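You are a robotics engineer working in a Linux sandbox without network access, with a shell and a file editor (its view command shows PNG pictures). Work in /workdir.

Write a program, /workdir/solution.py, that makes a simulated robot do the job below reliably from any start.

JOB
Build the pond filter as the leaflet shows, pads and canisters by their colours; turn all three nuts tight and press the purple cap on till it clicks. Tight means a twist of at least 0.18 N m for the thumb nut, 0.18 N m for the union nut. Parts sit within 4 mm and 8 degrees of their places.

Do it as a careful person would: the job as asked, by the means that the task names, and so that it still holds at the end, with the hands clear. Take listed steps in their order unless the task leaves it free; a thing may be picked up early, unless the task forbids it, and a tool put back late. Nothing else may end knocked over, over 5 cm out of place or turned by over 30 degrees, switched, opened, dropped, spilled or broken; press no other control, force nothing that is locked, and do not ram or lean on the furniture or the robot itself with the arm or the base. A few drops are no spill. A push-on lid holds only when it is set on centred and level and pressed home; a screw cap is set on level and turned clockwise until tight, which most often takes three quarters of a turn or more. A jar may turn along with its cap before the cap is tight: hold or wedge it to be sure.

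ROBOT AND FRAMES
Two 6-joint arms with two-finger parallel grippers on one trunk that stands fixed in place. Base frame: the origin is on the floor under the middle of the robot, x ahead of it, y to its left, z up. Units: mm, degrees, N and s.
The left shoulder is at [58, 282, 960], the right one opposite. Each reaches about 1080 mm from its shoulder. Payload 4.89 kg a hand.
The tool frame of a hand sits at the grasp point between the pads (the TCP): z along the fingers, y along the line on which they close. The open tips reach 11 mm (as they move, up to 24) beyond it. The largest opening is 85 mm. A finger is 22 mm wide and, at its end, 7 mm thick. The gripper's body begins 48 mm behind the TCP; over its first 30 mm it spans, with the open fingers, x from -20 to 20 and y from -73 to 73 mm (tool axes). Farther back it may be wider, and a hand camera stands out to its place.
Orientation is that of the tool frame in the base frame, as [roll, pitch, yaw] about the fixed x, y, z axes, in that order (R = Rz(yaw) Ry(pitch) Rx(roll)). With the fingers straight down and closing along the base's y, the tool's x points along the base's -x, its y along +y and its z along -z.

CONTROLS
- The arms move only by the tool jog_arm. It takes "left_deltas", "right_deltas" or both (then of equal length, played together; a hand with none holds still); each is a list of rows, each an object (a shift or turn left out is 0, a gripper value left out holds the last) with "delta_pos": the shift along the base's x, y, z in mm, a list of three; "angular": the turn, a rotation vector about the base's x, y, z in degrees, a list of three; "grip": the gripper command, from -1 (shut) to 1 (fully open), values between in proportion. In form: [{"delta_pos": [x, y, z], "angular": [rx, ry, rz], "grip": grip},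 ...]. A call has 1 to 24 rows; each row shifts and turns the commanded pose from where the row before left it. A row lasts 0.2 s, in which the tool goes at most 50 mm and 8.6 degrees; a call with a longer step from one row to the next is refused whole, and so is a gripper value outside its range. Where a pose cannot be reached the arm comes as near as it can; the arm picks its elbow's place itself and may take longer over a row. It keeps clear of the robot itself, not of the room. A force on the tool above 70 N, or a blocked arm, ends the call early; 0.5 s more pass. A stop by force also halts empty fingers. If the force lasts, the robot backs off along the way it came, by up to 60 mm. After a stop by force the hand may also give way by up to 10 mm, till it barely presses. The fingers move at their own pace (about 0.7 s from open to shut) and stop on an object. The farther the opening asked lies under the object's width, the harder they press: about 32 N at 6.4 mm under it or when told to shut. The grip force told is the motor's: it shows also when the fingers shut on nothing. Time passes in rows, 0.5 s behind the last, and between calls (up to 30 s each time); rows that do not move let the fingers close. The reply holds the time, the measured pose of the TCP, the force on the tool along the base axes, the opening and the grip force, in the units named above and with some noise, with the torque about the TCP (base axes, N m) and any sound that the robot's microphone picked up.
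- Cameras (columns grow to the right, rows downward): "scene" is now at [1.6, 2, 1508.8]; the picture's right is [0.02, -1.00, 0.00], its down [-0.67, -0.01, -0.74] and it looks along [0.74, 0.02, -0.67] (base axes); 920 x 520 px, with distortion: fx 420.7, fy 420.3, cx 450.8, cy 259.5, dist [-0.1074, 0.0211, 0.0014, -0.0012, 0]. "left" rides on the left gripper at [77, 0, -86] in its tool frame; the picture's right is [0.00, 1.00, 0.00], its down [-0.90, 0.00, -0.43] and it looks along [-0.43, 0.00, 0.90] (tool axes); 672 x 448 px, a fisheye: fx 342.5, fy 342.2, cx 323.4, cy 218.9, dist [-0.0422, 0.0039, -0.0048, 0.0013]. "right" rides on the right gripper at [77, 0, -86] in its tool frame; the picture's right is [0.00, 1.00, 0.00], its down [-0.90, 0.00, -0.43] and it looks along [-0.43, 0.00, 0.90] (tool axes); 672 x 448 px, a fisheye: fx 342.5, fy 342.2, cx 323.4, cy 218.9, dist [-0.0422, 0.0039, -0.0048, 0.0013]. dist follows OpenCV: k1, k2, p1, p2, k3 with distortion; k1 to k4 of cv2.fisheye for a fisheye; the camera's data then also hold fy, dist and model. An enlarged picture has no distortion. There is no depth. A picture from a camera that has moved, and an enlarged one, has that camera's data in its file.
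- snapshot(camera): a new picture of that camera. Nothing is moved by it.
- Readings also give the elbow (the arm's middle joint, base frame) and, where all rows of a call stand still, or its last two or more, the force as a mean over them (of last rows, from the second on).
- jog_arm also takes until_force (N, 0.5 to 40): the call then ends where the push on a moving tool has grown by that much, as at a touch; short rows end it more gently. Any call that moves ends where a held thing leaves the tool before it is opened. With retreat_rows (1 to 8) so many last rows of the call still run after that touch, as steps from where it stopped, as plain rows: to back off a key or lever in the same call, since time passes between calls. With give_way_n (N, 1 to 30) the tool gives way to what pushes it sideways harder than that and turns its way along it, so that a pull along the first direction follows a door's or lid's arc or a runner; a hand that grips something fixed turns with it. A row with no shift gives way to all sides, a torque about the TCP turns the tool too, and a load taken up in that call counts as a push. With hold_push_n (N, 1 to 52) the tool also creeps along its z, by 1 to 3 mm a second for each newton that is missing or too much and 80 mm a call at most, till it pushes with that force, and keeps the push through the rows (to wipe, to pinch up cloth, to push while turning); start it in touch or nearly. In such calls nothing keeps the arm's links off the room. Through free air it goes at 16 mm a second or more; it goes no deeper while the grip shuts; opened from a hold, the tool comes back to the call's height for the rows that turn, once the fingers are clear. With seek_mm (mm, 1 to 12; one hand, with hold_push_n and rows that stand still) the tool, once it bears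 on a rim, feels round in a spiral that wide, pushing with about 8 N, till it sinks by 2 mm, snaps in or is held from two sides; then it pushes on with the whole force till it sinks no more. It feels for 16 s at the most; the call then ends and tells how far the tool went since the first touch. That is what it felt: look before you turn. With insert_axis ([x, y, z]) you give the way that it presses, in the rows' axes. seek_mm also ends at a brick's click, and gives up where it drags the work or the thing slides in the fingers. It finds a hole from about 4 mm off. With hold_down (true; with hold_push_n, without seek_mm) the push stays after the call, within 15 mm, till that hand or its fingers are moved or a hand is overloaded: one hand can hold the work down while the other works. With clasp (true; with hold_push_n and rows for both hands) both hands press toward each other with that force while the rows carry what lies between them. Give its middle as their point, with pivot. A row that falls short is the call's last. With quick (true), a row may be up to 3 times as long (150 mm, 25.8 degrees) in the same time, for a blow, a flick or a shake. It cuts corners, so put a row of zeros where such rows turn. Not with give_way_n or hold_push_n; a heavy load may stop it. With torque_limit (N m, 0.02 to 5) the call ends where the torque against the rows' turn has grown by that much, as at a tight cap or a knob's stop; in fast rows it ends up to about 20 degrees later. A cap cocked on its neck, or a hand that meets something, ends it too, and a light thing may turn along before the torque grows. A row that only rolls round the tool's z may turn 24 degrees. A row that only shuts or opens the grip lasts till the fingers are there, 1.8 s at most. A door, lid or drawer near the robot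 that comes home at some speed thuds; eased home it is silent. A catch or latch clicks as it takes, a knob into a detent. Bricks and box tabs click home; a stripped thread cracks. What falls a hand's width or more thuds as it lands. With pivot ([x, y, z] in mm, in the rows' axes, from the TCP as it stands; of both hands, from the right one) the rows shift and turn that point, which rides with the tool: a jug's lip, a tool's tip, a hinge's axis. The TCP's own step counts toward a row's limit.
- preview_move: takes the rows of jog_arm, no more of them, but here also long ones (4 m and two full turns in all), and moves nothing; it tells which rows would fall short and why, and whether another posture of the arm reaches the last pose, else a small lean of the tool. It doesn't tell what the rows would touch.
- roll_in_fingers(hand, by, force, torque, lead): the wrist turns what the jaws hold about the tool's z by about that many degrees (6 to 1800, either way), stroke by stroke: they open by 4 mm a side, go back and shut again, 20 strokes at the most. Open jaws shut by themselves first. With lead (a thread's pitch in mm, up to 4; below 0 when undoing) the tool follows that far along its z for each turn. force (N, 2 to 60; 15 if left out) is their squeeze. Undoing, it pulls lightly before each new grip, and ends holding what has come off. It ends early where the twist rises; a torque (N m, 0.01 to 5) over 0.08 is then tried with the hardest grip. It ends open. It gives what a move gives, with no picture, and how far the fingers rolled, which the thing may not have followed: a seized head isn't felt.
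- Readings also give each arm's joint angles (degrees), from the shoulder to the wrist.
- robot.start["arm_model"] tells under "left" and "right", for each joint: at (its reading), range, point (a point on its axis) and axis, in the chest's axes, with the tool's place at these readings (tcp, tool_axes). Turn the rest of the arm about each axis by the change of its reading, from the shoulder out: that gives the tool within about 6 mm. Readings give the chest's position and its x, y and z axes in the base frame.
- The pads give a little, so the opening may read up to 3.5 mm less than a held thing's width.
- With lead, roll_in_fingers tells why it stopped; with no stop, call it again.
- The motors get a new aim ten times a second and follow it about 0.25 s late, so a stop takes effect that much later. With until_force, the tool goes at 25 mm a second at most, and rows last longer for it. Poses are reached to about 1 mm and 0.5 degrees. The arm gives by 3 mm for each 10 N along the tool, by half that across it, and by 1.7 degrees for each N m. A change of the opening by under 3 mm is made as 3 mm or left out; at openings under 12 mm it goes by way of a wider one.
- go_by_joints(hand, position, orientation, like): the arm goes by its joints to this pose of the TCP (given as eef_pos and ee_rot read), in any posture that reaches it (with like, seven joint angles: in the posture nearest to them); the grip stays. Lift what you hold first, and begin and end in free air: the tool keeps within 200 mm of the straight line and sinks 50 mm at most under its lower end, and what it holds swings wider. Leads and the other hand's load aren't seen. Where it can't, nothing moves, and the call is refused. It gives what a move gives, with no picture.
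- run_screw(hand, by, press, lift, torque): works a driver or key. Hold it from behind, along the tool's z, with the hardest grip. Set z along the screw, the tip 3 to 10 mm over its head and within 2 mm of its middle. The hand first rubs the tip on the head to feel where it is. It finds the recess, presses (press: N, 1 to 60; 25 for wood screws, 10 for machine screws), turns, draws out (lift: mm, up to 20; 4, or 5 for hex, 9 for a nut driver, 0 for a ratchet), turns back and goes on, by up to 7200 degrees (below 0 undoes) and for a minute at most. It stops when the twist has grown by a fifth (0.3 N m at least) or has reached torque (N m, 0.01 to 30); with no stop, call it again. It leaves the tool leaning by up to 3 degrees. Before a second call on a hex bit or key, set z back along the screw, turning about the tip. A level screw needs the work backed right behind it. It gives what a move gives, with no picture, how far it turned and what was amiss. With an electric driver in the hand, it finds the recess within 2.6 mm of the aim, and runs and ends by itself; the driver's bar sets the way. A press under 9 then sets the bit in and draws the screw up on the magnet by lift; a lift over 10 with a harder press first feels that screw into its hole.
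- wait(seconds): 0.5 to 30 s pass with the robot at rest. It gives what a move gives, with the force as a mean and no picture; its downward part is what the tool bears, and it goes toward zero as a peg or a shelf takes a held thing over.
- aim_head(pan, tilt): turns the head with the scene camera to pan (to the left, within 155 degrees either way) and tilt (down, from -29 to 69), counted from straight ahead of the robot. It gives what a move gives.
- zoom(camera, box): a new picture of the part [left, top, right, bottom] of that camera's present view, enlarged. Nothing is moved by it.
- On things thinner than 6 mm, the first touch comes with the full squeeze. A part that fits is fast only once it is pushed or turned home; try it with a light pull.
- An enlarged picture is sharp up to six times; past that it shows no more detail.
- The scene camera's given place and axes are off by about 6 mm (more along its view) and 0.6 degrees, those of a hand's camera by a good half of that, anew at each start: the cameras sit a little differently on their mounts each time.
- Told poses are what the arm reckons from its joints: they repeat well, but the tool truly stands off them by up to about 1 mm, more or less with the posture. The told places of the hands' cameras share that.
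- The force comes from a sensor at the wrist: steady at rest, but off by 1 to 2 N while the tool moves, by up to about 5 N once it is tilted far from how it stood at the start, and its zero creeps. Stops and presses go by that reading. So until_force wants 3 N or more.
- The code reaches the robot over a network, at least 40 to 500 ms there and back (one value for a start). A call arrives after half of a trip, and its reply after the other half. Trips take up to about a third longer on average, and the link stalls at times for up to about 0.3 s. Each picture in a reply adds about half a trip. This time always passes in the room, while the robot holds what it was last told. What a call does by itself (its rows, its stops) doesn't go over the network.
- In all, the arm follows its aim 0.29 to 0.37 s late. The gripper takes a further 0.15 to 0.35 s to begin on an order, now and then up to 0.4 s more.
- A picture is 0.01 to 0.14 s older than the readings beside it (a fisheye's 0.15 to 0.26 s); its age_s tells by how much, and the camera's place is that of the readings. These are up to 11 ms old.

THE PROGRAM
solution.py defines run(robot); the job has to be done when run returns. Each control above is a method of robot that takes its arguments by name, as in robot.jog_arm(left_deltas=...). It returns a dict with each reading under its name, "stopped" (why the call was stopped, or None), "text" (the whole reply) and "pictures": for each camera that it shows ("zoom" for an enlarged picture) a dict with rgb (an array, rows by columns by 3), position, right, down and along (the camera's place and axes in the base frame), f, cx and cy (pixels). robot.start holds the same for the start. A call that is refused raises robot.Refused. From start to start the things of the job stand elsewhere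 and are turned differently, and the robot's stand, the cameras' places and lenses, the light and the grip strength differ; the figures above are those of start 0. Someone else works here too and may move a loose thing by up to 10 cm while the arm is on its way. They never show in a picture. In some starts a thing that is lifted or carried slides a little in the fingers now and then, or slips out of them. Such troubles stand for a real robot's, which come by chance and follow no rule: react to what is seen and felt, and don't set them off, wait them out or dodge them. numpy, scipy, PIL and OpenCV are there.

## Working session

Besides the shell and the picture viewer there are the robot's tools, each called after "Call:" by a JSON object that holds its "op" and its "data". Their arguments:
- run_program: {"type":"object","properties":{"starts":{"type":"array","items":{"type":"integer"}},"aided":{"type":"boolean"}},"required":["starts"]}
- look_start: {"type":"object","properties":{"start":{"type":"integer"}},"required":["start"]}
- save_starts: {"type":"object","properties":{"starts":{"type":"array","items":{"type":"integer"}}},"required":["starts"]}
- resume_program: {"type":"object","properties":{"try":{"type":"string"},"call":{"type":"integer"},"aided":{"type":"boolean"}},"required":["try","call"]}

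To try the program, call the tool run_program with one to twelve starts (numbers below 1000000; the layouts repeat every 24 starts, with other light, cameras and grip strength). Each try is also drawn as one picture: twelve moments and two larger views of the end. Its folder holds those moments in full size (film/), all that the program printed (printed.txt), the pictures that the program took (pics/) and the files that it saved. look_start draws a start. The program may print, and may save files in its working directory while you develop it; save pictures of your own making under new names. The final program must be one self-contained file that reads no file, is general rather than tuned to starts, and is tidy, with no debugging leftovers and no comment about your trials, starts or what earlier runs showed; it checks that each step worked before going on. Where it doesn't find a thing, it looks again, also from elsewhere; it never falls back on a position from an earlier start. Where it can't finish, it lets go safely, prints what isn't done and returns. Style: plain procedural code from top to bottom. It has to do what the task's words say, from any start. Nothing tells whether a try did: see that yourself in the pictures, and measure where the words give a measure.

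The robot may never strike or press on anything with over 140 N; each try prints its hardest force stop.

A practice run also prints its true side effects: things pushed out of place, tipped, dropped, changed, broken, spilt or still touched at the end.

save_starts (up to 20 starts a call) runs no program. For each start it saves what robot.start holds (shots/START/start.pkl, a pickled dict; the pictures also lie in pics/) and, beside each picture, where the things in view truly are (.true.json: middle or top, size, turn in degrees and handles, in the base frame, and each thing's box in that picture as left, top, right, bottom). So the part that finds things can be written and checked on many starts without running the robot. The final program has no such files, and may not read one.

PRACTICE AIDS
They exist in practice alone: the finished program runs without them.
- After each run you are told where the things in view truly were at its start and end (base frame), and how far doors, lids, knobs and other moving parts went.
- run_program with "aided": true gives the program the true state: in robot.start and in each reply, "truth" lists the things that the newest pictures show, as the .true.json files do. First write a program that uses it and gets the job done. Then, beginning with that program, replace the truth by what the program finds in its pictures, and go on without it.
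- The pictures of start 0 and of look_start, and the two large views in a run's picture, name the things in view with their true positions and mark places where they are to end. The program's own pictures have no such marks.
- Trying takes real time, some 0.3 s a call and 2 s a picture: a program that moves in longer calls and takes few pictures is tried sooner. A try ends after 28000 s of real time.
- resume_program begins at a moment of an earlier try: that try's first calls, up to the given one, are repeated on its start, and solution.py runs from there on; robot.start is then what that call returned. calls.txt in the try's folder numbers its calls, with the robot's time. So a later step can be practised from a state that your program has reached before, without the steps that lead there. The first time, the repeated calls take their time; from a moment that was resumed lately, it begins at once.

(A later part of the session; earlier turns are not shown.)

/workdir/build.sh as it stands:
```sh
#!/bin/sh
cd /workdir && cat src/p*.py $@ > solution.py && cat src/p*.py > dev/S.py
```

```bash
cd /workdir && cat src/p6*.py
```

```text
# ---------------------------------------------------------------- planning

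ANY_WAY = range(0, 360, 15)


def across(floor, width, turns=ANY_WAY, cost=0, aside=0, seats=True):
    """A grip across a part, with the fingers above the height floor. It is the same at all the turns."""
    return dict(floor=floor, width=width, turns=turns, cost=cost, aside=aside, seats=seats)


def lengthwise(width, turns=ANY_WAY, cost=4, aside=0):
    """A grip between a part's foot and its top."""
    return across(None, width, turns, cost, aside)


def by_foot(floor, width):
    """A grip across the foot of a part that has fallen over."""
    return across(floor, width, cost=20, seats=False)


# Held by its handle's narrow sides, a pad is squashed in length and would spring back askew in its seat.
PAD_GRIPS = [across(64, 9.8, (0, 180)),
             *(across(64, 31.6, (90, 270), 15 + abs(aside), aside, seats=False) for aside in (0, -8, 8)),
             *(across(floor, 24, (0, 180), 10, aside) for floor in (6, 38) for aside in (-36, 36)),
             *(lengthwise(60, (0, 180), 10, aside) for aside in (-36, 36))]
CANISTER_GRIPS = [across(63, 16), across(22, 38, cost=4), by_foot(-1, 38)]
GRIPS = {
    'plate': [across(64, 9.8, (0, 180)), across(64, 31.6, (90, 270), 3),
              *(across(20, 3, (0, 180), 20, aside) for aside in (-45, 0, 45))],
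    'blue pad': PAD_GRIPS, 'green pad': PAD_GRIPS, 'red pad': PAD_GRIPS,
    'brush': [across(63, 14), across(22, 31, cost=15), by_foot(-3, 31)],
    'black canister': CANISTER_GRIPS, 'white canister': CANISTER_GRIPS,
    'lid': [across(36, 16, [90]), across(36, 16, [270]), across(36, 70, [0], 3), across(36, 70, [180], 3)],
    'thumb nut': [across(32, 28), lengthwise(47), by_foot(-8, 24)],
    'hose tail': [across(25, 16), lengthwise(51), by_foot(-11, 16)],
    'union nut': [across(4, 36), lengthwise(18)],
    'sleeve': [across(91, 31), across(45, 23, cost=4), by_foot(4, 23)],
    'lamp': [across(88, 22), across(50, 13, cost=4), by_foot(4, 13)],
    'cap': [across(25, 40), across(6, 40, cost=8), lengthwise(44)],
}
MARGINS = (1, 2, 4, 7, 11)
GAPS, SEAT_GAPS = (7, 3.5, 16), (3.5, 2, .5)
LIFT, TALLEST, UNDER_TAB = 100, 112, 54


@cache
def hand_points(opening):
    """Points on the hand, with some room round its bulky parts."""
    shape = gripper_shape(min(OPEN, opening)) + WRIST
    slim = [solid for solid in shape if solid['corners'][:, 2].max() > 0]
    bulky = [solid for solid in shape if solid['corners'][:, 2].max() <= 0]
    return np.vstack([surface_points(slim, 5), surface_points(bulky, 13, grow=5)])


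def wrist_points(hand, tool):
    """Points under the wrist housing and the end of the forearm."""
    wrist = tool[:3, 3] - WRIST_BACK * tool[:3, 2]
    along, across, link = arm_axes(hand, wrist, tool[:3, 2])
    grid = np.mgrid[-150:61:14, -50:190:14].reshape(2, -1).T
    return wrist - WRIST_LINK * link - 75 * UP + grid @ [along, SIDES[hand] * across]


def solids_of(things):
    return [shifted(solid, thing['pose']) for thing in things for solid in SHAPES[thing['kind']] if solid['volume']]


def relief(job, things, centre, radius, cell, margins, under=np.inf):
    """Height maps of the things round centre, each grown by one of the margins. What hangs higher than under is left out."""
    size, corner = int(2 * radius / cell), centre[:2] - radius
    heights = np.zeros((size, size), np.float32)
    for solid in [solid for solid in solids_of(things) if solid['corners'][:, 2].min() < job['table'] + under]:
        hull = cv2.convexHull(np.round((solid['corners'][:, :2] - corner) / cell).astype(np.int32))
        rows, columns = cv2.fillConvexPoly(np.zeros((size, size), np.uint8), hull, 1).view(bool).nonzero()
        roof = solid['normals'][:, 2] > .15
        normals, offsets = solid['normals'][roof], solid['offsets'][roof]
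        tops = (offsets - (np.c_[columns, rows] * cell + corner) @ normals[:, :2].T) / normals[:, 2]
        heights[rows, columns] = np.maximum(heights[rows, columns], tops.min(1))
    discs = [cv2.getStructuringElement(cv2.MORPH_ELLIPSE, (2 * int(margin / cell) + 1,) * 2) for margin in margins]
    maps = [np.maximum(cv2.dilate(heights, disc) + margin, job['table'] + 1.5) for disc, margin in zip(discs, margins)]
    return np.dstack(maps), corner, cell


def intrusion(ground, points):
    """How deep the points reach into each height map of a relief."""
    maps, corner, cell = ground
    columns, rows = np.clip((points[:, :2] - corner) / cell + .5, 0, len(maps) - 1).astype(int).T
    return (maps[rows, columns] - points[:, 2:]).max(0)


@cache
def grip_poses(kind, index):
    """The tool in a part's frame, for each lean about the closing line at which the part leaves it room."""
    shape, grip, poses = SHAPES[kind], GRIPS[kind][index], {}
    for lean in range(-180, 180, 5):
        if grip['floor']:
            sink = 7 * max(np.cos(np.radians(lean)), 0) + 10 * abs(np.sin(np.radians(lean)))
            contact = frame([grip['aside'], 0, min(grip['floor'] + sink, corners_of(shape)[:, 2].max() - 1)], [0, 180, 0])
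        elif lean % 180 == 0 or not is_round(kind):
            contact = frame([grip['aside'], 0, grip['width'] / 2], [90 if abs(lean) < 90 else -90, 0, 0])
        else:
            continue
        tool = contact @ frame(turn=[0, lean, 0]) @ frame([0, 0, 7 - tip_reach(grip['width'])])
        if outside(shape, placed(frame(turn=grip['turns'][0] * UP) @ tool, hand_points(grip['width'] + 2))).min() > 0:
            poses[lean] = tool
    return poses


def possible_holds(job, part, pose, gaps, lift):
    """Yields each hold of the part at this pose that is in reach and clear of everything around.

    A hold is given as its way (hand, grip and lean), its turn, a cost, the pose of the tool and the
    first of the gaps that will do between the open fingers and the part. A part that doesn't stand
    may be held less deeply, as long as the fingers get past its middle.
    """
    kind = part['kind']
    ground = relief(job, others(job, part), pose[:3, 3], 420, 1.5, MARGINS)
    itself = relief(job, [dict(part, pose=pose)], pose[:3, 3], 170, .5, [0])

    def room_for(tool, width):
        shut = hand_points(width + 2)
        play = (pose[2, 2] < .9) * max(0, abs(tool[2, :3]) @ [9, 0, 7] - (5 if is_round(kind) else 2))
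        for gap in gaps:
            opened = hand_points(width + 2 * gap)
            points = placed(tool, np.vstack([opened, shut[shut[:, 2] > -10]]))
            depths = intrusion(ground, points)
            rise = np.clip(depths[0] + .01, 0, play)
            if depths[0] <= rise and intrusion(itself, points[:len(opened)])[0] <= rise:
                return raised(tool, rise), gap, depths - rise
        return None

    for index, grip in enumerate(GRIPS[kind]):
        turned = np.array([pose @ frame(turn=turn * UP) for turn in grip['turns']])
        for lean, local in grip_poses(kind, index).items():
            for turn, tool in zip(grip['turns'], turned @ local):
                hands = [hand for hand in SIDES if abs(tool[2, 1]) < .72 and tool[2, 2] < -.6
                         and reachable(hand, tool, 8) and reachable(hand, raised(tool, lift), 4)]
                room = hands and room_for(tool, grip['width'])
                for hand in hands if room else []:
                    tool, gap, depths = room
                    clear = np.maximum(depths, intrusion(ground, wrist_points(hand, tool))) <= 0
                    stretch, roll = posture(hand, raised(tool, lift))
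                    cost = (20 / MARGINS[clear.sum() - 1] + (angle(tool[:3, 2], -UP) / 20) ** 2 + (roll / 120) ** 4
                            + max(0, stretch - 785) / 10 + (tool[2, 1] / .06) ** 2 + grip['cost'] + 15 * gaps.index(gap)
                            + 20 * job['misgrips'].count((kind, hand, index)))
                    if clear[0]:
                        yield (hand, index, lean), turn, cost, tool, gap


def holds(job, part, pose, gaps=GAPS, lift=LIFT):
    """For each way of holding the part at this pose: the lowest cost, the tool's pose and the fingers' gap."""
    found = [(way, hold) for way, _, *hold in possible_holds(job, part, pose, gaps, lift)]
    return dict(sorted(found, key=lambda entry: -entry[1][0]))


def others(job, part):
    return [thing for thing in job['things'] if thing is not part]


def cheapest(here, there):
    """The best way to carry a part between two poses, given the holds of both."""
    return min([(here[way][0] + there[way][0], way) for way in here if way in there], default=(np.inf, None))


def free_spots(job, part, shun):
    """Roomy and handy places on the table, far from those to shun, and a map that lies deepest where there is most room."""
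    maps, corner, cell = relief(job, others(job, part), WORK_AREA.mean(0), 900, 5, [0])
    top = cv2.convexHull(((placed(job['box']['pose'], TABLE_TOP)[:, :2] - corner) / cell).astype(np.int32))
    bare = cv2.fillConvexPoly(np.zeros(maps.shape[:2], np.uint8), top, 1) * (maps[..., 0] <= job['table'] + 2)
    room = cell * cv2.distanceTransform(bare, cv2.DIST_L2, 5)
    worth, places = np.minimum(room[room > 30], 110), np.argwhere(room > 30)[:, ::-1] * cell + corner
    for handy in (part['pose'][:3, 3], placed(job['box']['pose'], [-300, 0, 0])):
        worth -= .1 * norm(places - handy[:2], axis=1)
    for place in shun:
        worth -= np.maximum(220 - norm(places - place[:2], axis=1), 0)
    spots = []
    while len(places) and len(spots) < 5:
        spots.append(places[worth.argmax()])
        apart = norm(places - spots[-1], axis=1) > 130
        worth, places = worth[apart], places[apart]
    return [frame([*spot, job['table']]) for spot in spots], (-room[..., None], corner, cell)


def stops(job, part, attitudes, shun=()):
    """The poses of a part at the free spots in each of these attitudes that fits, with its holds there."""
    shape, (spots, crowding) = SHAPES[part['kind']], free_spots(job, part, shun)
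    centred = [frame([*-placed(pose, middle_of(shape))[:2], -placed(pose, corners_of(shape))[:, 2].min()]) @ pose
               for pose in attitudes]
    return [(spot @ pose, holds(job, part, spot @ pose)) for spot in spots for pose in centred
            if intrusion(crowding, placed(spot @ pose, surface_points(shape, 12)) * [1, 1, 0])[0] < -12]


def best_carry(part, start, goals):
    """The cheapest carry to one of the goals, each given with its holds and the cost that is left from there."""
    routes = [(*cheapest(start, there), rest, pose, there) for rest, pose, there in goals]
    cost, way, rest, goal, there = min(routes + [(np.inf, None, 0, None, None)], key=lambda route: route[0] + route[2])
    if cost + rest == np.inf:
        return None
    grip = inv(part['pose']) @ start[way][1]
    return dict(part=part, cost=cost + rest, way=way, hand=way[0], grip=grip, gap=start[way][2], final=rest == 0,
                width=GRIPS[part['kind']][way[1]]['width'], goal=np.c_[(there[way][1] @ inv(grip))[:, :3], goal[:, 3]])


def plan(job, part, seat, entry):
    """The next carry toward the seat: straight there, or to a stop on the table for a better hold."""
    kind = part['kind']
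    start = holds(job, part, part['pose'])
    last = holds(job, part, seat, SEAT_GAPS, entry + 25)
    goals = [(0, seat, {way: last[way] for way in last if GRIPS[kind][way[1]]['seats']})]
    upright = [] if kind in SLOTS else stances(kind, 0)[::3]
    lying = stances(kind, 90)[::3] if part['pose'][2, 2] < .9 else []
    halts = []
    for attitudes in (upright, lying, []):
        move = best_carry(part, start, goals)
        if not start or move and move['cost'] < 45:
            break
        halts += stops(job, part, attitudes)
        goals += [(15 + min(rest + cheapest(there, later)[0] for rest, _, later in goals), pose, there)
                  for pose, there in halts]
    return best_carry(part, start, goals)


def plan_aside(job, part):
    """A carry that takes a part that can't be used as it lies, or else a neighbour in its way, to a free spot."""
    def distance(pose):
        return norm((pose[:3, 3] - placed(part['pose'], middle_of(SHAPES[part['kind']])))[:2])

    def free_without(neighbours):
        rest = [thing for thing in job['things'] if not any(thing is neighbour for neighbour in neighbours)]
        return holds(dict(job, things=rest), part, part['pose'])

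    near = [thing for thing in others(job, part) if not thing['seated'] and distance(thing['pose']) < 200
            and thing['kind'] in GRIPS and (thing['kind'] not in SLOTS or thing['pose'][2, 2] < .5)]
    for thing in sorted(near, key=lambda thing: -distance(thing['pose'])):
        fewer = [neighbour for neighbour in near if neighbour is not thing]
        near = fewer if free_without(fewer) else near
    for thing in (near or [part]) if free_without(near) else [thing for thing in near if distance(thing['pose']) < 140]:
        attitudes = [frame(turn=turn * UP) @ thing['pose'] for turn in range(0, 360, 60)]
        move = best_carry(thing, holds(job, thing, thing['pose']),
                          [(max(1, 220 - distance(pose)), pose, there)
                           for pose, there in stops(job, thing, attitudes, [part['pose'][:3, 3]])])
        if move:
            return move
    return None


def push_path(job, part, spot, course, length):
    """The hand, and its start and end, for pushing a spot of a part along a course with shut fingertips."""
    ground, footing = (relief(job, others(job, part), spot, 500, 1.5, [2], under) for under in (np.inf, UNDER_TAB))
    itself, stations = relief(job, [part], spot, 220, .5, [0]), np.outer(np.arange(-100, 140, 2), course)
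    for aside, ahead, roll, hand in product((0, -.5, .5, -1, 1), (0, .5, -.5, 1, 1.4), (0, -30, 30, -60, 60, 90), SIDES):
        tool = tool_at(hand, spot, [ahead, aside, -1], roll)
        tool[:3, 3] = spot - tip_reach(0) * tool[:3, 2]
        tool = raised(tool, job['table'] + 3 - placed(tool, hand_points(0))[:, 2].min())
        if reachable(hand, frame((length - 15) * course) @ tool, 8):
            points = np.vstack([placed(tool, hand_points(0)), wrist_points(hand, tool)])
            low = points[:, 2] < job['table'] + UNDER_TAB
            touch = next((index for index in range(60) if intrusion(itself, points[low] + stations[index]) > 0), 0)
            first = next((index for index in range(touch - 3, 0, -1) if intrusion(ground, points + stations[index]) <= 0), 0)
            path = stations[first:touch + length // 2 + 1]
            if (first and reachable(hand, frame(path[0] + 60 * UP) @ tool, 4) and reachable(hand, frame(path[0]) @ tool, 4)
                    and all(intrusion(footing, points[low] + station) <= 0 and intrusion(ground, points[~low] + station) <= 0
                            for station in path[::-1])):
                return hand, frame(path[0]) @ tool, frame(path[-1]) @ tool
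    return None


def possible_pushes(job, part):
    """Yields the worth, the spot, the course and the length of each push for which a part has room.

    Pushed in its middle, a part keeps its heading; pushed at an end, it swings round the other end.
    """
    shape, walls = SHAPES[part['kind']], solids_of(others(job, part))
    long = 2 if is_round(part['kind']) and abs(part['pose'][2, 2]) < .7 else 0
    axis, size = unit(part['pose'][:3, long] * [1, 1, 0]), np.ptp(corners_of(shape)[:, long])
    for end, turn in product((0, 1, -1), range(0, 360, 15)):
        spot = placed(part['pose'], middle_of(shape)) + .35 * end * size * axis
        course = placed(frame(turn=turn * UP), axis)
        if end * course @ axis > .3:
            continue
        for length in (12, 24, 40, 60):
            swing = np.degrees(end * np.sin(np.radians(turn)) * length / (.85 * size))
            pose = frame(spot + length * course, swing * UP) @ frame(-spot) @ part['pose']
            room = outside(walls, placed(pose, surface_points(shape, 6)))
            x, y, _ = placed(inv(job['box']['pose']) @ pose, middle_of(shape))
            if room.min() < -2 - .15 * length or abs(swing) > 45 or x < TABLE_TOP[0, 0] or abs(y) > TABLE_TOP[-1, 1]:
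                break
            yield 30 * np.log1p(len(holds(job, part, pose))) + room.mean() - .3 * x, spot, course, length


def plan_push(job, part):
    """The path of a push to where a part can be gripped, or at least has more room."""
    paths = (push_path(job, part, *push) for _, *push in best_of(possible_pushes(job, part), 150))
    return next(filter(None, paths), (None, None, None))


def travel(job, hand, goal, load=None, rest=4, land=True):
    """Moves the tool up, over everything on the table, and down to goal, with a part in it or none."""
    start = job['aim'][hand]
    points = hand_points(opening_now(job, hand))
    if load:
        points = np.vstack([points, placed(load['hold'], surface_points(SHAPES[load['kind']], 12))])
    ground = relief(job, others(job, load), WORK_AREA.mean(0), 900, 5, [25])
    ends = np.array([[*tool[:3, 3], *tool[:3, 2], posture(hand, tool)[1]] for tool in (start, goal)])
    change = ends[1] - ends[0]
    stations = np.linspace(*ends, int(max(norm(change[:3]) / 42, norm(change[3:6]) * 9 + abs(change[6]) / 7.5)) + 2)
    if len(stations) > 2 or norm(change[:2]) > 15:
        for _ in range(2):
            for station in stations:
                tool = tool_at(hand, station[:3], station[3:6], station[6])
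                body = np.vstack([placed(tool, points), wrist_points(hand, tool)])
                station[2] += max(0, intrusion(ground, body)[0], job['table'] + TALLEST - body[:, 2].min())
        heights = stations[:, 2]
        heights[:] = np.max([heights, np.r_[heights[1:], 0], np.r_[0, heights[:-1]]], 0)
        heights[:] = np.minimum(np.maximum.accumulate(heights), np.maximum.accumulate(heights[::-1])[::-1])
    if not land:
        goal, ends[1] = raised(goal, stations[-1, 2] - goal[2, 3]), stations[-1]
    rise, fall = (np.linspace(end, top, int((top[2] - end[2]) / 40) + 2)[1:-1] for end, top in zip(ends, stations[[0, -1]]))
    path = [tool_at(hand, station[:3], station[3:6], station[6]) for station in (*rise, *stations, *fall[::-1])]
    return follow(job, hand, path + [goal], rest=rest)


def park(job, hand):
    """Takes an arm out of the way of the other one and of the head camera, to where its camera sees the box."""
    side = SIDES[hand]
    goal = tool_at(hand, [560, 530 * side, 1170], [.5, -.8 * side, -1], 90 * side)
    if norm(goal[:3, 3] - job['aim'][hand][:3, 3]) > 30:
        travel(job, hand, goal, rest=0)


def send(job, hand, goal, land=True):
    """Parks the other arm and brings this one to goal, or only as low over it as is sure to be clear."""
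    park(job, OTHER[hand])
    return travel(job, hand, goal, land=land)
```

```bash
cd /workdir && cat src/p7*.py
```

```text
# ---------------------------------------------------------------- getting to know the table

TABLE_GUESS = 740
KIT = (['lid', 'box', 'leaflet', 'red pad', 'green pad', 'blue pad', 'cap', 'union nut'] + 4 * ['brush']
       + ['tube rack', 'plate rack', 'plate', 'plate', 'white canister', 'lamp', 'sleeve', 'hose tail', 'black canister']
       + 2 * ['thumb nut'])
HAND_PLAY, HEAD_PLAY = [2.5, 2.5, 4, .3, .3, .3], [8, 8, 10, .5, .5, .5]


def known(job, kind):
    return [thing for thing in job['things'] if thing['kind'] == kind]


def missing(job, kinds):
    return [kind for index, kind in enumerate(kinds) if kinds[:index].count(kind) >= len(known(job, kind))]


def overview(job, count=3):
    """The head camera's pictures of the whole table and of its halves, with both arms aside."""
    for hand in SIDES:
        park(job, hand)
    areas = [((580, 1250), (-700, 750), 270), ((620, 1100), (0, 700), 100), ((620, 1100), (-600, 100), 100)]
    return [look(job, 'scene', block(xs, ys, (job['table'], job['table']))['corners'].tolist()
                 + [[xs[1], np.mean(ys), job['table'] + height]]) for xs, ys, height in areas[:count]]


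def wide_view(job, hand):
    return look(job, hand, placed(tool_now(job, hand) @ CAMERA_MOUNT, [[-80, -60, 100], [80, 55, 100]]))


def close_views(job, place):
    """A hand camera's pictures of a place from the left, from above, from the front and from the right."""
    hand, views = 'left' if place[1] > 0 else 'right', []
    for ahead, aside in ((.15, -.65), (0, 0), (.65, 0), (.15, .65)):
        pointings = [unit(np.array([more, aside, -1])) for more in np.arange(ahead, 1.3, .05)]
        tools = [tool_at(hand, place - 190 * pointing, pointing, 0) for pointing in pointings]
        if send(job, hand, next((tool for tool in tools if reachable(hand, tool, 15)), tools[-1]), land=False):
            views.append(look(job, hand, around(place, 160)))
    return views


def places_to_look(job, kind, near):
    """Yields places all over the table, first those where the head camera sees a thing's colour unexplained."""
    view = overview(job, 1)[0]
    vote, _ = votes(view, job['table'], job['things'], kind)
    hints = on_level(view, np.argwhere(ndimage.binary_erosion(vote > .5))[:, ::-1], job['table'] + 30)
    middle = next((box['pose'][:3, 3] for box in known(job, 'box')), WORK_AREA.mean(0) + job['table'] * UP)
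    (front, right, _), (back, left, _) = TABLE_TOP.min(0) + 35, TABLE_TOP.max(0) - 30
    places = middle + np.mgrid[front:back:40, right:left:40, 30:31].reshape(3, -1).T
    hints = hints[((hints > places.min(0) - 20) & (hints < places.max(0) + 5)).all(1)]
    worth = np.array([np.exp(-((hints - place) ** 2).sum(1) / 2500).sum() for place in places])
    worth = worth / (worth + 40) + 1 / (1 + norm((places - near)[:, :2], axis=1) / 300)
    while worth.max() > 0:
        yield places[worth.argmax()]
        worth[norm(places - places[worth.argmax()], axis=1) < 150] = 0


def hunt(job, kind, near):
    """Looks for a thing with the hand cameras, from place to place until it is found."""
    for place in places_to_look(job, kind, near):
        views, count = close_views(job, place), len(job['things'])
        share, pose = scour(views, job['table'], job['things'], kind, place) if kind in GRIPS else (0, None)
        if share > .65:
            job['things'].append(dict(kind=kind, pose=pose, seated=False))
        elif views and kind in FIXTURES + ('lid',):
            survey(views, job['table'], job['things'], [kind])
        if len(job['things']) > count:
            return


def find(job, kinds):
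    """Looks for things with the head camera, and then for what is left with the hand cameras."""
    survey(overview(job), job['table'], job['things'], missing(job, kinds))
    for kind in missing(job, kinds):
        hunt(job, kind, WORK_AREA.mean(0))


def top_of_filter(job):
    return next((lid for lid in known(job, 'lid') if lid['seated']), job['box'])


def check_filter(job, *guesses):
    """Measures the filter from close by, in its old place and at the guesses, and moves what sits in it along."""
    top = top_of_filter(job)
    views = close_views(job, job['box']['pose'][:3, 3] + 70 * UP)
    _, pose = best_of([measure(views, SHAPES[top['kind']], guess, [3, 3, .01, .01, .01, 1], reach=12)[::-1]
                       for guess in (top['pose'], *guesses)], 1)[0]
    if differs(pose, top['pose'], 1, .4):
        shift = pose @ inv(top['pose'])
        for thing in job['things']:
            if thing['seated']:
                thing['pose'] = shift @ thing['pose']


def take_stock(job, lost):
    """Finds anew these parts and every other thing that the head camera doesn't see in its place."""
    view, top = overview(job, 1)[0], top_of_filter(job)
    guess, _ = measure([view], SHAPES[top['kind']], top['pose'], [25, 25, .01, .01, .01, 5], reach=90)
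    if differs(guess, top['pose'], 2, 1):
        check_filter(job, guess)
    bare = colour_maps(view, job['table'], job['things'])['table']
    covered = rendering(view, job['things'])[1] != 'table'
    masks = [covered & silhouette(view, SHAPES[thing['kind']], thing['pose']) for thing in job['things']]
    gone = [thing for thing, mask in zip(job['things'], masks)
            if any(thing is part for part in lost) or not thing['seated'] and bare[mask].sum() > .2 * mask.sum()]
    for thing in gone:
        job['things'] = others(job, thing)
    last_seen = {thing['kind']: thing['pose'][:3, 3] for thing in gone}
    for kind in missing(job, KIT):
        hunt(job, kind, last_seen.get(kind, job['box']['pose'][:3, 3]))


def calibration_views(job):
    """Each hand camera's pictures of the box and the lid from four sides."""
    views = []
    for hand, side in SIDES.items():
        for point, pointing, roll in (((-115, 0, 180), (0, 0, -1), -100), ((-15, 0, 160), (.45, -.1 * side, -1), -20),
                                      ((-155, 0, 150), (0, 0, -1), 30), ((-75, 40 * side, 160), (.1, -.4 * side, -1), 110)):
            if send(job, hand, tool_at(hand, placed(job['box']['pose'], point), pointing, roll)):
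                views.append(wide_view(job, hand))
    return views


def fingers_in(view, mount):
    """The sighting of the fingertips' crisp edges, given how a guess sets the camera's mount."""
    tip, gap, shape = tip_reach(view['opening']), view['opening'] / 2, []
    for side in (1, -1):
        shape += [block((11, 11), (side * (gap + 1.6), side * (gap + 6.85)), (tip - 36.7, tip - 2.4)),
                  block((-10.4, -10.4), (side * gap, side * gap), (tip - 36, tip - 4)),
                  block((-7, 7), (side * gap, side * gap), (tip + .2, tip + .2))]
    return dict(view, blinds=[]), shape, lambda guess: inv(mount(view['camera'], guess))


def align_cameras(job, views, pair, spreads, reach):
    """Lays the box, the lid and the fingers onto their edges in the views. Gives the share that fits.

    What may change is named in spreads: a camera's mount, the place of the box or the lid, the
    table's height, and the offset between what the two arms reckon.
    """
    ends = dict(zip(spreads, np.cumsum([len(spread) for spread in spreads.values()])))

    def change(name, guess, size):
        return guess[ends[name] - size:ends[name]] if name in ends else np.zeros(size)

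    def mount(camera, guess):
        return job['mount'][camera] @ nudge(change(camera, guess, 6))

    def tool(view, guess):
        return frame(SIDES.get(view['camera'], 0) * change('offset', guess, 3)) @ view['tool']

    def place(thing, guess):
        x, y, turn = change(thing['kind'], guess, 3)
        return thing['pose'] @ frame([x, y, *change('table', guess, 1)], [0, 0, turn])

    def sighting(view, thing):
        return (among(view, [other for other in pair if other is not thing]), SHAPES[thing['kind']],
                lambda guess: inv(tool(view, guess) @ mount(view['camera'], guess)) @ place(thing, guess))

    best, share = fit([sighting(view, thing) for view in views for thing in pair]
                      + [fingers_in(view, mount) for view in views if view['camera'] in SIDES],
                      np.concatenate(list(spreads.values())), reach)
    job['mount'] = {camera: mount(camera, best) for camera in job['mount']}
    job['table'] += change('table', best, 1)[0]
    job['offset'] += change('offset', best, 3)
    for thing in pair:
        thing['pose'] = place(thing, best)
    for view in views:
        view.update(tool=tool(view, best), pose=tool(view, best) @ job['mount'][view['camera']])
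    return share


def calibrate(job, scene_view, hand_views):
    """Finds how the three cameras really sit, from their views of the box and the lid. Gives the share that fits."""
    pair, told = [job['box'], known(job, 'lid')[0]], job['box']['pose']
    for hand in SIDES:
        for reach in (18, 10):
            align_cameras(job, [view for view in hand_views if view['camera'] == hand], [], {hand: HAND_PLAY}, reach)
    for thing in pair:
        thing['pose'], _ = measure(hand_views, SHAPES[thing['kind']], thing['pose'], [18, 18, .01, .01, .01, 1], reach=60)
    scene_view['pose'] = job['mount']['scene'] = job['box']['pose'] @ inv(told) @ job['mount']['scene']
    align_cameras(job, [scene_view], pair, {'scene': HEAD_PLAY}, 25)
    everything = dict(left=HAND_PLAY, right=HAND_PLAY, scene=HEAD_PLAY, box=[3, 3, 1], lid=[3, 3, 1], table=[2], offset=[1, 1, 1])
    align_cameras(job, [scene_view] + hand_views, pair, everything, 10)
    return align_cameras(job, [scene_view] + hand_views, pair, everything, 6)


def get_bearings(job, least_share):
    """Finds the box and the lid, calibrates the cameras on them and then finds the rest. True if that worked."""
    job['things'] = []
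    find(job, KIT[:3])
    if missing(job, KIT[:2]):
        return False
    job['box'] = known(job, 'box')[0]
    job['box']['seated'] = True
    pair = [placed(known(job, kind)[0]['pose'], corners_of(SHAPES[kind])) for kind in KIT[:2]]
    for hand in SIDES:
        park(job, hand)
    scene_view = look(job, 'scene', around(np.vstack(pair), 20))
    if calibrate(job, scene_view, calibration_views(job)) < least_share:
        return False
    job['aim'] = {hand: tool_now(job, hand) for hand in SIDES}
    find(job, KIT)
    return True
```

```bash
cd /workdir && cat src/p8*.py src/p9*.py
```

```text
# ---------------------------------------------------------------- taking and putting

IN_HAND = np.array([1, .3, .7, .7, 1.5, .7])
TOUCH = 6


def picture_of(job, hand, part, margin=25):
    view = look(job, hand, around(placed(part['pose'], corners_of(SHAPES[part['kind']])), margin))
    return among(view, others(job, part))


def side_view(job, hand, part):
    """The parked hand's picture of a part at the box, with the camera's aim set right on the box or its lid."""
    base = top_of_filter(job)
    points = np.vstack([placed(thing['pose'], corners_of(SHAPES[thing['kind']])) for thing in (base, part)])
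    view = look(job, OTHER[hand], around(points, 10))
    seen, _ = measure([among(view, others(job, base))], SHAPES[base['kind']], base['pose'], [1, 1, 2, .15, .15, .2],
                      view['pose'], reach=10)
    return among(dict(view, pose=base['pose'] @ inv(seen) @ view['pose']), others(job, part))


def locate(job, hand, part):
    """Measures a loose part, either way round, with the hand's camera. False if it isn't where it was."""
    shape, pose = SHAPES[part['kind']], part['pose']
    view = picture_of(job, hand, part)
    corners = placed(pose, corners_of(shape))
    middle = frame((corners.min(0) + corners.max(0)) / 2)
    about = np.array([1, 0, 0]) if is_round(part['kind']) and abs(pose[2, 2]) > .7 else UP
    reverse, *fits = (measure([view], shape, middle @ frame(turn=turn * about) @ inv(middle) @ pose,
                              [3, 3, .2, .05, .05, 6], reach=12)[::-1] for turn in (180, 0))
    if corners[:, 2].min() > job['table'] + 3:
        fits += [measure([view], shape, pose @ frame(turn=[lean, 0, 0]), [2, 2, .2, 2, 2, 3], pose, reach=10)[::-1]
                 for lean in (0, -4, 4)]
    share, part['pose'] = best_of(fits + [(reverse[0] - .05, reverse[1])], 1)[0]
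    return share > (.57 if differs(part['pose'], pose, 1.2, 3) else .35)


def descend(job, hand, tool, careful):
    """Goes down to a pose of the tool, feeling its way over the last stretch. False if it touched something."""
    careful = min(careful, job['aim'][hand][2, 3] - tool[2, 3])
    follow(job, hand, [raised(tool, careful)], rest=3)
    return follow(job, hand, [raised(tool, careful - 4), tool], until_force=TOUCH)


def withdraw(job, hand, width=0):
    """Opens the fingers a little beyond what they hold, rises clear and opens them wide."""
    tool = job['aim'][hand]
    above = tool_at(hand, tool[:3, 3] + 60 * UP, tool[:3, 2], posture(hand, tool)[1])
    follow(job, hand, [raised(tool, 25), above], max(opening_now(job, hand) + 8, width + 5), pace=25)
    follow(job, hand, [], OPEN, rest=3)


def holding(job, hand):
    return opening_now(job, hand) > 1.5 and job['reading'][hand + '_grip_force'] > 2


def way_out(job, part):
    """The shift along the table that takes a part out from under a tab of the box."""
    x, y, z = placed(inv(job['box']['pose']) @ part['pose'], surface_points(SHAPES[part['kind']], 3)).T
    nearest = abs(y[(abs(x) < 19) & (abs(y) > 122) & (z < UNDER_TAB)]).min(initial=160)
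    return frame(job['box']['pose'][:3, 1] * np.sign(y.mean()) * (160 - nearest))


def take(job, part, move):
    """Grips a part as planned and lifts it. False if it has to be looked for or planned for again."""
    hand, width, planned = move['hand'], move['width'], part['pose'] @ move['grip']
    if not (send(job, hand, raised(planned, LIFT)) and locate(job, hand, part)):
        take_stock(job, [part])
        return False
    tool = part['pose'] @ move['grip']
    if differs(tool, planned, 6, 6):
        return False
    set_fingers(job, hand, width + 2 * move['gap'])
    if descend(job, hand, tool, max(25, job['table'] + TALLEST + 25 - tool[2, 3])):
        set_fingers(job, hand, .75 * width - 3 if 'pad' in part['kind'] else 0)
        part['hold'], part['pose'] = inv(move['grip']), way_out(job, part) @ part['pose']
        clear = part['pose'] @ move['grip']
        if (holding(job, hand) and (not differs(tool, clear, 1, 1) or follow(job, hand, [raised(clear, 2)], until_force=TOUCH))
                and follow(job, hand, [raised(clear, 40)], pace=20)):
            return True
    job['misgrips'].append((part['kind'], *move['way'][:2]))
    withdraw(job, hand)
    take_stock(job, [part])
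    return False


def measure_hold(job, part, move):
    """Measures how a part sits in the fingers, allowing for its having slid. False if it isn't seen there."""
    hand = move['hand']
    tool = tool_now(job, hand)
    squash = np.diag([1, opening_now(job, hand) / move['width'] if 'pad' in part['kind'] else 1, 1, 1])
    part['pose'] = tool @ part['hold']
    views = [picture_of(job, hand, part, 45), side_view(job, hand, part)]
    squashed = tool @ squash @ part['hold']
    firm, slid = (measure(views, SHAPES[part['kind']], squashed, [*IN_HAND * play, .5, .5, .5], tool @ frame([0, 0, 15]), reach)
                  for play, reach in ((1, 6), ([4, 1, 6, 1, 6, 1], 20)))
    pose, share = slid if slid[1] > firm[1] + .08 else firm
    part['pose'] = pose @ inv(squashed) @ part['pose']
    part['hold'] = inv(tool) @ part['pose']
    return share > .4


def lower(job, part, hand, goal, entry, drop):
    """Lowers the held part to its goal, or until it bears. Gives the height that is left."""
    tool = goal @ inv(part['hold'])
    follow(job, hand, [raised(tool, entry + 15)])
    descend(job, hand, raised(tool, 0 if drop else -2), entry + 9)
    part['pose'] = tool_now(job, hand) @ part['hold']
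    return part['pose'][2, 3] - goal[2, 3]


def put(job, part, move, goal, entry=0, drop=0):
    """Carries the held part to a goal and lets go of it there. False if it is lost or won't go in."""
    hand = move['hand']
    for x, y, near_enough in ((0, 0, 3), (0, 0, 3), (1, 1, 4.5), (-1, -1, 4.5), (1, -1, 4.5), (-1, 1, 4.5), (0, 0, 9)):
        travel(job, hand, raised(goal @ move['grip'], entry + 25), part)
        part['pose'] = tool_now(job, hand) @ part['hold']
        if not holding(job, hand):
            break
        if measure_hold(job, part, move) and lower(job, part, hand, frame([x, y, 0]) @ goal, entry, drop) < near_enough:
            withdraw(job, hand, move['width'])
            part['pose'] = raised(part['pose'], -drop)
            return True
    return False


def carry(job, part, move, entry, drop):
    """Takes a part and puts it at the move's goal; failing that, it goes back to where it stood."""
    if not take(job, part, move):
        return False
    origin, hand = part['pose'], move['hand']
    if put(job, part, move, move['goal'], *((entry, drop) if move['final'] else (LIFT - 25, 0))):
        return True
    if holding(job, hand):
        part['pose'] = origin
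        travel(job, hand, raised(origin @ move['grip'], LIFT), part)
        follow(job, hand, [origin @ move['grip']], until_force=TOUCH)
    withdraw(job, hand)
    take_stock(job, [part])
    return False


def push(job, part):
    """Pushes a part that can't be gripped where it lies to a better place. False if there is no way to."""
    hand, start, end = plan_push(job, part)
    if not hand or not send(job, hand, raised(start, 60), land=False):
        return False
    set_fingers(job, hand, 0)
    if travel(job, hand, raised(start, 60)) and descend(job, hand, start, 60):
        follow(job, hand, [end], until_force=TOUCH)
        follow(job, hand, [start], pace=15)
    follow(job, hand, [raised(start, 60)], pace=25)
    withdraw(job, hand)
    take_stock(job, [part])
    return True


def sits(part, seat, proud=0):
    """Whether a part is upright in its seat, or at most that much proud of it."""
    middle = middle_of(SHAPES[part['kind']])
    off = placed(part['pose'], middle) - placed(seat, middle)
    turn = 0 if is_round(part['kind']) else angle(part['pose'][:3, 0], seat[:3, 0])
    return (norm(off - np.clip(off[2], 0, proud) * UP) < 3 and angle(part['pose'][:3, 2], UP) < 6
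            and (turn < 2 or turn > 178 and part['kind'] != 'lid'))


def remeasure(part, views, seat):
    fits = [measure(views, SHAPES[part['kind']], pose, spread, reach=reach) for pose, spread, reach in (
        (np.c_[part['pose'][:, :3], seat[:, 3]], [.7, .7, .7, .7, .7, 1], 4), (part['pose'], [2, 2, 3, 3, 3, 2], 12))]
    part['pose'], share = fits[1] if fits[1][1] > fits[0][1] + .08 else fits[0]
    return share > .3


def inspect(job, hand, part, seat, proud=0):
    """Measures a part that has been let go, in doubt also from other sides. True if it sits in its seat."""
    rest = raised(seat, proud)
    if remeasure(part, [picture_of(job, hand, part)], rest) and sits(part, seat, proud):
        return True
    views = [among(view, others(job, part)) for view in close_views(job, placed(seat, middle_of(SHAPES[part['kind']])))]
    return remeasure(part, views, rest) and sits(part, seat, proud)


# ---------------------------------------------------------------- fastening

SNUG, TIGHT, TIGHT_ENOUGH = .27, .32, .24


def best_stroke(job, nut, seat):
    """The hand and its grips, in the nut's frame, along the longest clockwise sweep that it can make."""
    rolls = {(way, turn): posture(way[0], tool)[1] for way, turn, _, tool, _ in possible_holds(job, nut, seat, [4.5], 35)
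             if way[1] == 0}
    strokes = [(-np.inf, (None, 0, 0), [])]
    for way, first in rolls:
        turns = [first]
        while len(turns) < 12 and abs(rolls.get((way, (turns[-1] - 15) % 360), 999) - rolls[way, turns[-1] % 360]) < 60:
            turns.append(turns[-1] - 15)
        strokes.append((len(turns) - (way[2] / 17) ** 2, way, np.arange(first, turns[-1] - 1, -7.5)))
    _, (hand, _, lean), turns = best_of(strokes, 1)[0]
    grip = grip_poses(nut['kind'], 0)[lean]
    return hand, [frame(turn=[0, 0, turn]) @ grip for turn in turns]


def twist_now(job, hand):
    return job['reading'][hand + '_torque'][2]


def pull_tight(job, hand, path):
    """Grips a nut and turns it step by step until it is tight. Gives the highest twist that it bore."""
    slack, highest = twist_now(job, hand), 0
    set_fingers(job, hand, 0)
    for tool in path:
        follow(job, hand, [tool])
        highest = max(highest, twist_now(job, hand) - slack)
        if highest > TIGHT:
            break
    return highest


def tighten(job, nut, seat, pitch):
    """Runs a nut down its thread in quick strokes and pulls it tight in a slow one. True if it is tight and seated."""
    hand, grips = best_stroke(job, nut, seat)
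    opening, axis = GRIPS[nut['kind']][0]['width'] + 9, frame(nut['pose'][:3, 3])
    if len(grips) < 5 or not send(job, hand, raised(axis @ grips[0], 28)):
        return False
    follow(job, hand, [raised(axis @ grips[0], 20), axis @ grips[0]], opening, until_force=TOUCH)
    snug, twist = False, 0
    for _ in range(int((axis[2, 3] - seat[2, 3] + 4) / pitch * 48 / (len(grips) - 1)) + 4):
        deeper = raised(axis, -min(pitch * (len(grips) - 1) / 48, axis[2, 3] - seat[2, 3]))
        path = [pose @ grip for pose, grip in zip(np.linspace(axis, deeper, len(grips)), grips)]
        if snug:
            snug, twist = False, pull_tight(job, hand, path[1:])
        else:
            snug = not follow(job, hand, path[1:], 0, torque_limit=SNUG)
        done = int(np.argmin([norm(turn_between(tool, job['aim'][hand])) for tool in path]))
        axis = path[done] @ inv(grips[done])
        follow(job, hand, [axis @ grip for grip in grips[:max(done, 1):3][::-1]], opening, quick=True)
        if twist > TIGHT_ENOUGH:
            break
    withdraw(job, hand)
    nut['pose'] = axis
    return inspect(job, hand, nut, seat) and twist > TIGHT_ENOUGH


def clicked(job):
    return 'snap' in job['heard'] or 'click' in job['heard']


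def press(job, cap, seat):
    """Presses on the middle of the cap with shut fingertips, harder and harder. True once it has clicked home."""
    (hand, _, _), (_, tool, _) = min(holds(job, cap, seat, lift=70).items(), key=lambda entry: entry[1][0])
    tool = np.c_[tool[:, :3], cap['pose'] @ [0, 0, corners_of(SHAPES['cap'])[:, 2].max(), 1]]
    tool = tool @ frame([9 * np.clip(10 * tool[2, 0], -1, 1), 0, -tip_reach(0)])
    send(job, hand, raised(tool, 25))
    follow(job, hand, [raised(tool, 8)], 0, rest=3)
    follow(job, hand, [raised(tool, -3)], until_force=4)
    for force in (15, 25, 35, 45, 52):
        call(job, 'jog_arm', **{hand + '_deltas': [{}] * 8}, hold_push_n=force, insert_axis=[0, 0, -1])
        if clicked(job):
            break
    job['aim'][hand] = tool_now(job, hand)
    follow(job, hand, [raised(tool, 10)])
    withdraw(job, hand)
    return inspect(job, hand, cap, seat) and clicked(job)


# ---------------------------------------------------------------- the job

def step(kind, on, at, entry, drop=0, proud=0, pitch=0):
    """A part and its seat in the frame of the box or the lid.

    It comes straight down for the last `entry` mm, is let go `drop` above where it comes to
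    rest, and rests `proud` of its seat until it is screwed or pressed home.
    """
    return dict(kind=kind, on=on, at=at, entry=entry, drop=drop, proud=proud, pitch=pitch)


STEPS = [
    *(step('plate', 'box', (0, y, 6), 60) for y in (41, -59)),
    step('blue pad', 'box', (0, 20, 6), 46, drop=14),
    step('green pad', 'box', (0, -9, 6), 46, drop=14),
    step('red pad', 'box', (0, -38, 6), 46, drop=14),
    *(step('brush', 'box', (x, y, 6), 60) for x in (30, -30) for y in (65, 101)),
    step('black canister', 'box', (38, -92, 6), 60),
    step('white canister', 'box', (-38, -92, 6), 60),
    step('lid', 'box', (0, 0, 65.4), 24),
    *(step('thumb nut', 'box', (0, y, 71), 8, proud=6, pitch=1) for y in (-141, 141)),
    step('hose tail', 'lid', (0, 83, 34.1), 11),
    step('union nut', 'lid', (0, 83, 36.3), 45, proud=4, pitch=2.5),
    step('sleeve', 'lid', (0, -92, -48.6), 89, drop=2),
    step('lamp', 'lid', (0, -92, -29.8), 85),
    step('cap', 'lid', (0, -92, 32.6), 38, proud=1),
]


def spares(job, kind):
    return [part for part in known(job, kind) if not part['seated']]


def next_carry(job, step, goal):
    """The best carry for a step. A part that has fallen into the box or onto it comes before the others."""
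    parts = spares(job, step['kind'])
    strays = [part for part in parts if (abs(inv(job['box']['pose']) @ part['pose'])[:2, 3] < (64, 157)).all()]
    moves = [plan(job, part, goal, step['entry']) for part in strays or parts]
    return min(filter(None, moves), key=lambda move: move['cost'], default=None), strays or parts


def seat_of(job, step):
    return known(job, step['on'])[0]['pose'] @ frame(step['at'])


def bring(job, step):
    """Brings a part to its seat, in as many carries as it takes. Gives the part, or None."""
    looked = False
    for _ in range(14):
        seat = seat_of(job, step)
        for part in spares(job, step['kind']):
            if sits(part, seat, step['proud']):
                return part
        move, parts = next_carry(job, step, raised(seat, step['proud'] + step['drop']))
        if not move and not looked:
            take_stock(job, parts)
            looked = True
            continue
        move, looked = move or parts and plan_aside(job, parts[0]), False
        if not move and not (parts and push(job, parts[0])):
            break
        if move and carry(job, move['part'], move, step['entry'], step['drop']) and move['final']:
            if inspect(job, move['hand'], move['part'], seat, step['proud']):
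                return move['part']
            take_stock(job, [move['part']])
    return None


def install(job, step):
    """Brings a part to its seat and fastens it there. True if that is done."""
    job['heard'] = ''
    for _ in range(3):
        part, seat = bring(job, step), seat_of(job, step)
        if not part:
            break
        if tighten(job, part, seat, step['pitch']) if step['pitch'] else not step['proud'] or press(job, part, seat):
            part.update(seated=True, pose=part['pose'] if part['kind'] == 'lid' else seat)
            if step['pitch']:
                check_filter(job)
            return True
        take_stock(job, [part])
    return False


def let_go(job):
    """Sets down whatever a hand still holds, right where it is, and takes both arms aside."""
    for hand in SIDES:
        tool = job['aim'][hand] = tool_now(job, hand)
        if holding(job, hand):
            follow(job, hand, [raised(tool, job['table'] + 26 - tool[2, 3])], until_force=TOUCH)
            withdraw(job, hand)
    for hand in SIDES:
        park(job, hand)


def new_job(robot):
    pictures = robot.start['pictures']
    job = dict(robot=robot, reading=robot.start, lens=pictures, heard='', things=[], misgrips=[], table=TABLE_GUESS,
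               offset=np.zeros(3), mount=dict(left=CAMERA_MOUNT, right=CAMERA_MOUNT, scene=camera_pose(pictures['scene'])))
    job['aim'] = {hand: tool_now(job, hand) for hand in SIDES}
    return job


def run(robot):
    job, remaining = new_job(robot), list(STEPS)
    try:
        if any(get_bearings(job, least_share) for least_share in (.82, .78, .7)):
            while remaining and install(job, remaining[0]):
                remaining.pop(0)
    except robot.Refused as refusal:
        print('The robot refused a move:', refusal)
    let_go(job)
    print('Not done: ' + ', '.join(step['kind'] for step in remaining) if remaining else 'The pond filter is built.')
```

```bash
cd /workdir && cat resume.py && cat dev/go.py && cat dev/log.py && ls runs 2>/dev/null | tail -30; ls
```

```text
import sys,glob,base64,zlib,os
run,call,dev=sys.argv[1:4]; count=sys.argv[4] if len(sys.argv)>4 else 99
blob=base64.b85encode(zlib.compress(open(sorted(glob.glob(f'runs/{run}*/job{call}.pkl'),key=len)[0],'rb').read())).decode()
open('/tmp/blob.py','w').write(f'\nBLOB={blob!r}\nCALLS={call}\nCOUNT={count}\n')
os.system(f'./build.sh dev/log.py /tmp/blob.py {dev}')
@guarded
def run(robot):
    job = restore(robot,BLOB,CALLS)
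    for s in STEPS[job['done']:job['done']+COUNT]:
        if not install(job, s): break


import pickle, time, traceback
np.set_printoptions(precision=1, suppress=True, linewidth=200)
LOG = dict(views=[], depth=0, calls=0, fits=[], truth=[], trace=[])
KIND={'filter brush':'brush','slotted plate':'plate','coarse foam pad':'blue pad','medium foam pad':'green pad','fine foam pad':'red pad','zeolite canister':'white canister','carbon canister':'black canister','filter lid':'lid','quartz sleeve':'sleeve','ultraviolet lamp':'lamp','hose tail':'hose tail','thumb nut':'thumb nut','union nut':'union nut','lamp cap':'cap','filter tank':'box','plate holder':'plate rack','tube holder':'tube rack','filter leaflet':'leaflet'}
def six(T): return np.r_[T[:3,3],turn_between(np.eye(4),T)]
def wrap(name, show):
    f = globals()[name]
    def g(*a, **k):
        t = time.process_time(); r = f(*a, **k); show(r, time.process_time() - t, *a, **k); return r
    globals()[name] = g
def centre(kind,pose): c=corners_of(SHAPES[kind]); return placed(pose,(c.min(0)+c.max(0))/2)
def versus(kind,pose):
    c=centre(kind,pose); T=[t for t in LOG['truth'] if KIND.get(t['name'])==kind]
    if not T: return ''
    t=min(T,key=lambda t:norm(t['centre']-c)); return 'TRUE%s y%d t%d'%(t['centre']-c,t['yaw'],t['tilt'])
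def _call(r, t, job, control, **k):
    LOG['calls'] += 1
    if control=='zoom': LOG['truth']=r.get('truth',[])
    LOG['trace'].append((LOG['calls'],control,{a:b for a,b in k.items() if 'deltas' not in a},[a for a in k if 'deltas' in a],{a:b for a,b in r.items() if a not in('pictures','text','truth')}))
    if r.get('stopped') and 'as was asked' not in r['stopped'] and 'amount asked' not in r['stopped'] or 'out of reach' in r['text']: print('  !!', LOG['calls'], r['stopped'], [l for l in r['text'].split('\n') if 'reach' in l])
    if r.get('heard'): print('  ~', LOG['calls'], r['heard'])
wrap('call', _call)
def _look(r, t, job, cam, pts):
    r['n'] = len(LOG['views']); LOG['views'].append(dict(r, rgb=cv2.imencode('.jpg', r['rgb'][..., ::-1], [1, 97, cv2.IMWRITE_JPEG_SAMPLING_FACTOR, cv2.IMWRITE_JPEG_SAMPLING_FACTOR_444])[1], blinds=[], call=LOG['calls'], opening=opening_now(job, cam) if cam in SIDES else 0, things=[dict(x) for x in job['things']], table=job['table'], truth=LOG['truth']))
wrap('look', _look)
def _measure(r, t, views, shape, pose, spread, axes=None, reach=8):
    if views[0]['camera'] != 'scene' and not LOG['depth']:
        kind = [k for k in SHAPES if SHAPES[k] is shape]; A = axes if axes is not None else frame(placed(pose, middle_of(shape)))
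        LOG['fits'].append((views[0]['n'], kind, pose, r[0], spread, axes, reach, r[1]))
        print('   m' if len(spread)!=6 or spread[3]!=.15 else '   m side', views[0]['n'], *kind, six(inv(A) @ r[0] @ inv(pose) @ A), '%.2f' % r[1], versus(kind[0],r[0]) if kind else '')
wrap('measure', _measure)
_survey = survey
def survey(views, table, things, kinds):
    LOG['depth'] += 1; n = len(things); t = time.process_time(); _survey(views, table, things, kinds); LOG['depth'] -= 1
    rest=list(kinds); [rest.remove(x['kind']) for x in things[n:]]
    print('  SURVEY', views[0]['camera'], views[0]['n'], len(things) - n, 'missing', rest, '%.0fs' % (time.process_time() - t), 'lying', [x['kind'] for x in things[n:] if x['pose'][2, 2] < .7])
_scour = scour
def scour(views, table, things, kind, place):
    LOG['depth'] += 1; t = time.process_time(); r=_scour(views, table, things, kind, place); LOG['depth'] -= 1
    LOG['truth']=sum((LOG['views'][v['n']]['truth'] for v in views),[])
    LOG.setdefault('scours',[]).append(([v['n'] for v in views],kind,place,r))
    print('  SCOUR', views and views[0]['n'], kind, place[:2].round(), '%.2f'%r[0], *([centre(kind,r[1]).round(), 't%.0f'%angle(r[1][:3,2],UP), versus(kind,r[1])] if r[0] else []), '%.0fs' % (time.process_time() - t)); return r
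wrap('plan_aside', lambda r, t, job, part: print('  ASIDE', r and (r['part']['kind'], r['way'], r['goal'][:3, 3].round().tolist())))
wrap('plan', lambda r, t, job, part, *a: print('  plan', part['kind'], part['pose'][:3, 3].round(), r and ('%.1f' % r['cost'], r['way'], r['final'], r['goal'][:3, 3].round().tolist()), '%.1fs' % t))
wrap('calibrate', lambda r, t, job, *a: print('calibrated %.3f' % r, six(job['box']['pose']), *[six(inv(CAMERA_MOUNT) @ job['mount'][h]) for h in SIDES]))
wrap('take', lambda r, t, job, part, move: print('  take', r, part['kind'], move['way'], opening_now(job, move['hand']), job['reading'][move['hand'] + '_grip_force'], 'call', LOG['calls']))
wrap('lower', lambda r, t, job, part, hand, goal, *a: print('  lower', r<3, (part['pose']-goal)[:3,3], job['reading'][hand + '_ft_force'], bool(job['reading']['stopped']), opening_now(job,hand), 'call', LOG['calls']))
wrap('inspect', lambda r, t, job, hand, part, seat, *a: print('  inspect', r, part['kind'], centre(part['kind'],part['pose'])-centre(part['kind'],seat), '%.1f'%angle(part['pose'][:3,2],UP), versus(part['kind'],seat)))
wrap('put', lambda r, t, job, part, move, *a: r or print('  put False', opening_now(job, move['hand']), 'call', LOG['calls']))
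wrap('pull_tight', lambda r, t, job, hand, path: print('  TWIST %.2f'%r, hand, len(path), 'lean %.0f'%angle(path[0][:3,2],-UP)))
_cf=check_filter
def check_filter(job,*g):
    top=top_of_filter(job); p=top['pose']; _cf(job,*g); print('  FILTER' if g or p is not top['pose'] else '   m filter',len(g),six(inv(p)@top['pose']),versus('lid',top['pose']))
def keep(job):
    pickle.dump({k: v for k, v in job.items() if k not in ('robot', 'reading', 'lens')} | dict(lens={c: dict(l, rgb=l['rgb'].shape) for c, l in job['lens'].items()}), open('job%d.pkl' % LOG['calls'], 'wb'))
def _install(r, t, job, step):
    print('== %s %s %s  call %d  t=%.0f' % (step['kind'], step['at'], r, LOG['calls'], job['reading']['time'])); job['done']=STEPS.index(step)+bool(r); keep(job)
wrap('install', _install)
def _bearings(r,t,job,*a):
    for l in known(job,'leaflet'):
        cv2.imwrite('leaflet.jpg',look(job,'scene',placed(l['pose'],corners_of(SHAPES['leaflet'])))['rgb'][...,::-1]); print('  leaflet',versus('leaflet',l['pose']),'%.0f'%(heading(l['pose'])-90))
    print('== bearings',r,'call',LOG['calls']); job['done']=0; keep(job)
wrap('get_bearings',_bearings)
def restore(robot, blob, calls):
    import base64, zlib
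    job = pickle.loads(zlib.decompress(base64.b85decode(blob))); LOG['calls'] = calls
    for l in job['lens'].values(): l['rgb'] = np.zeros(l['rgb'], np.uint8)
    job.update(robot=robot,heard='',misgrips=[]); call(job, 'wait', seconds=.5)
    job['aim'] = {h: tool_now(job, h) for h in SIDES}
    return job
def all_steps(robot):
    job=new_job(robot)
    get_bearings(job,.8)
    for s in STEPS: install(job,s); job['done']=STEPS.index(s)+1
def guarded(f):
    def run(robot):
        try: f(robot)
        except Exception: print(traceback.format_exc())
        pickle.dump(LOG, open('log.pkl', 'wb')); print(' ' * 3000)
    return run
run = guarded(run)
wrap('plan_push', lambda r, t, job, part: print('  PUSH', r[0], *([r[1][:3,3].round(), r[1][:3,2], (r[2]-r[1])[:3,3].round()] if r[0] else []), '%.0fs'%t))
028_start11
028_start18
028_start19
028_start24
028_start9
029_start19
030_start19
031_start19
032_start11
033_start14
034_start25
034_start26
034_start27
034_start28
034_start29
034_start30
034_start31
034_start32
035_start27
035_start32
035_start33
035_start35
035_start36
035_start37
035_start38
035_start39
035_start40
035_start41
036_start38
037_start38
build.sh
dev
pics
pr.sh
resume.py
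runs
shots
sm.sh
solution.py
src
start0
t1.py
t2.py
t3.py
t4.py
t5.py
t6.py
t7.py
```

```bash
cd /workdir && python resume.py 028_start11 262 dev/go.py 1 && wc -l solution.py && df -h /workdir | tail -1
```

```text
1816 solution.py
/dev/vda        252G  7.5G   74G  10% /
```

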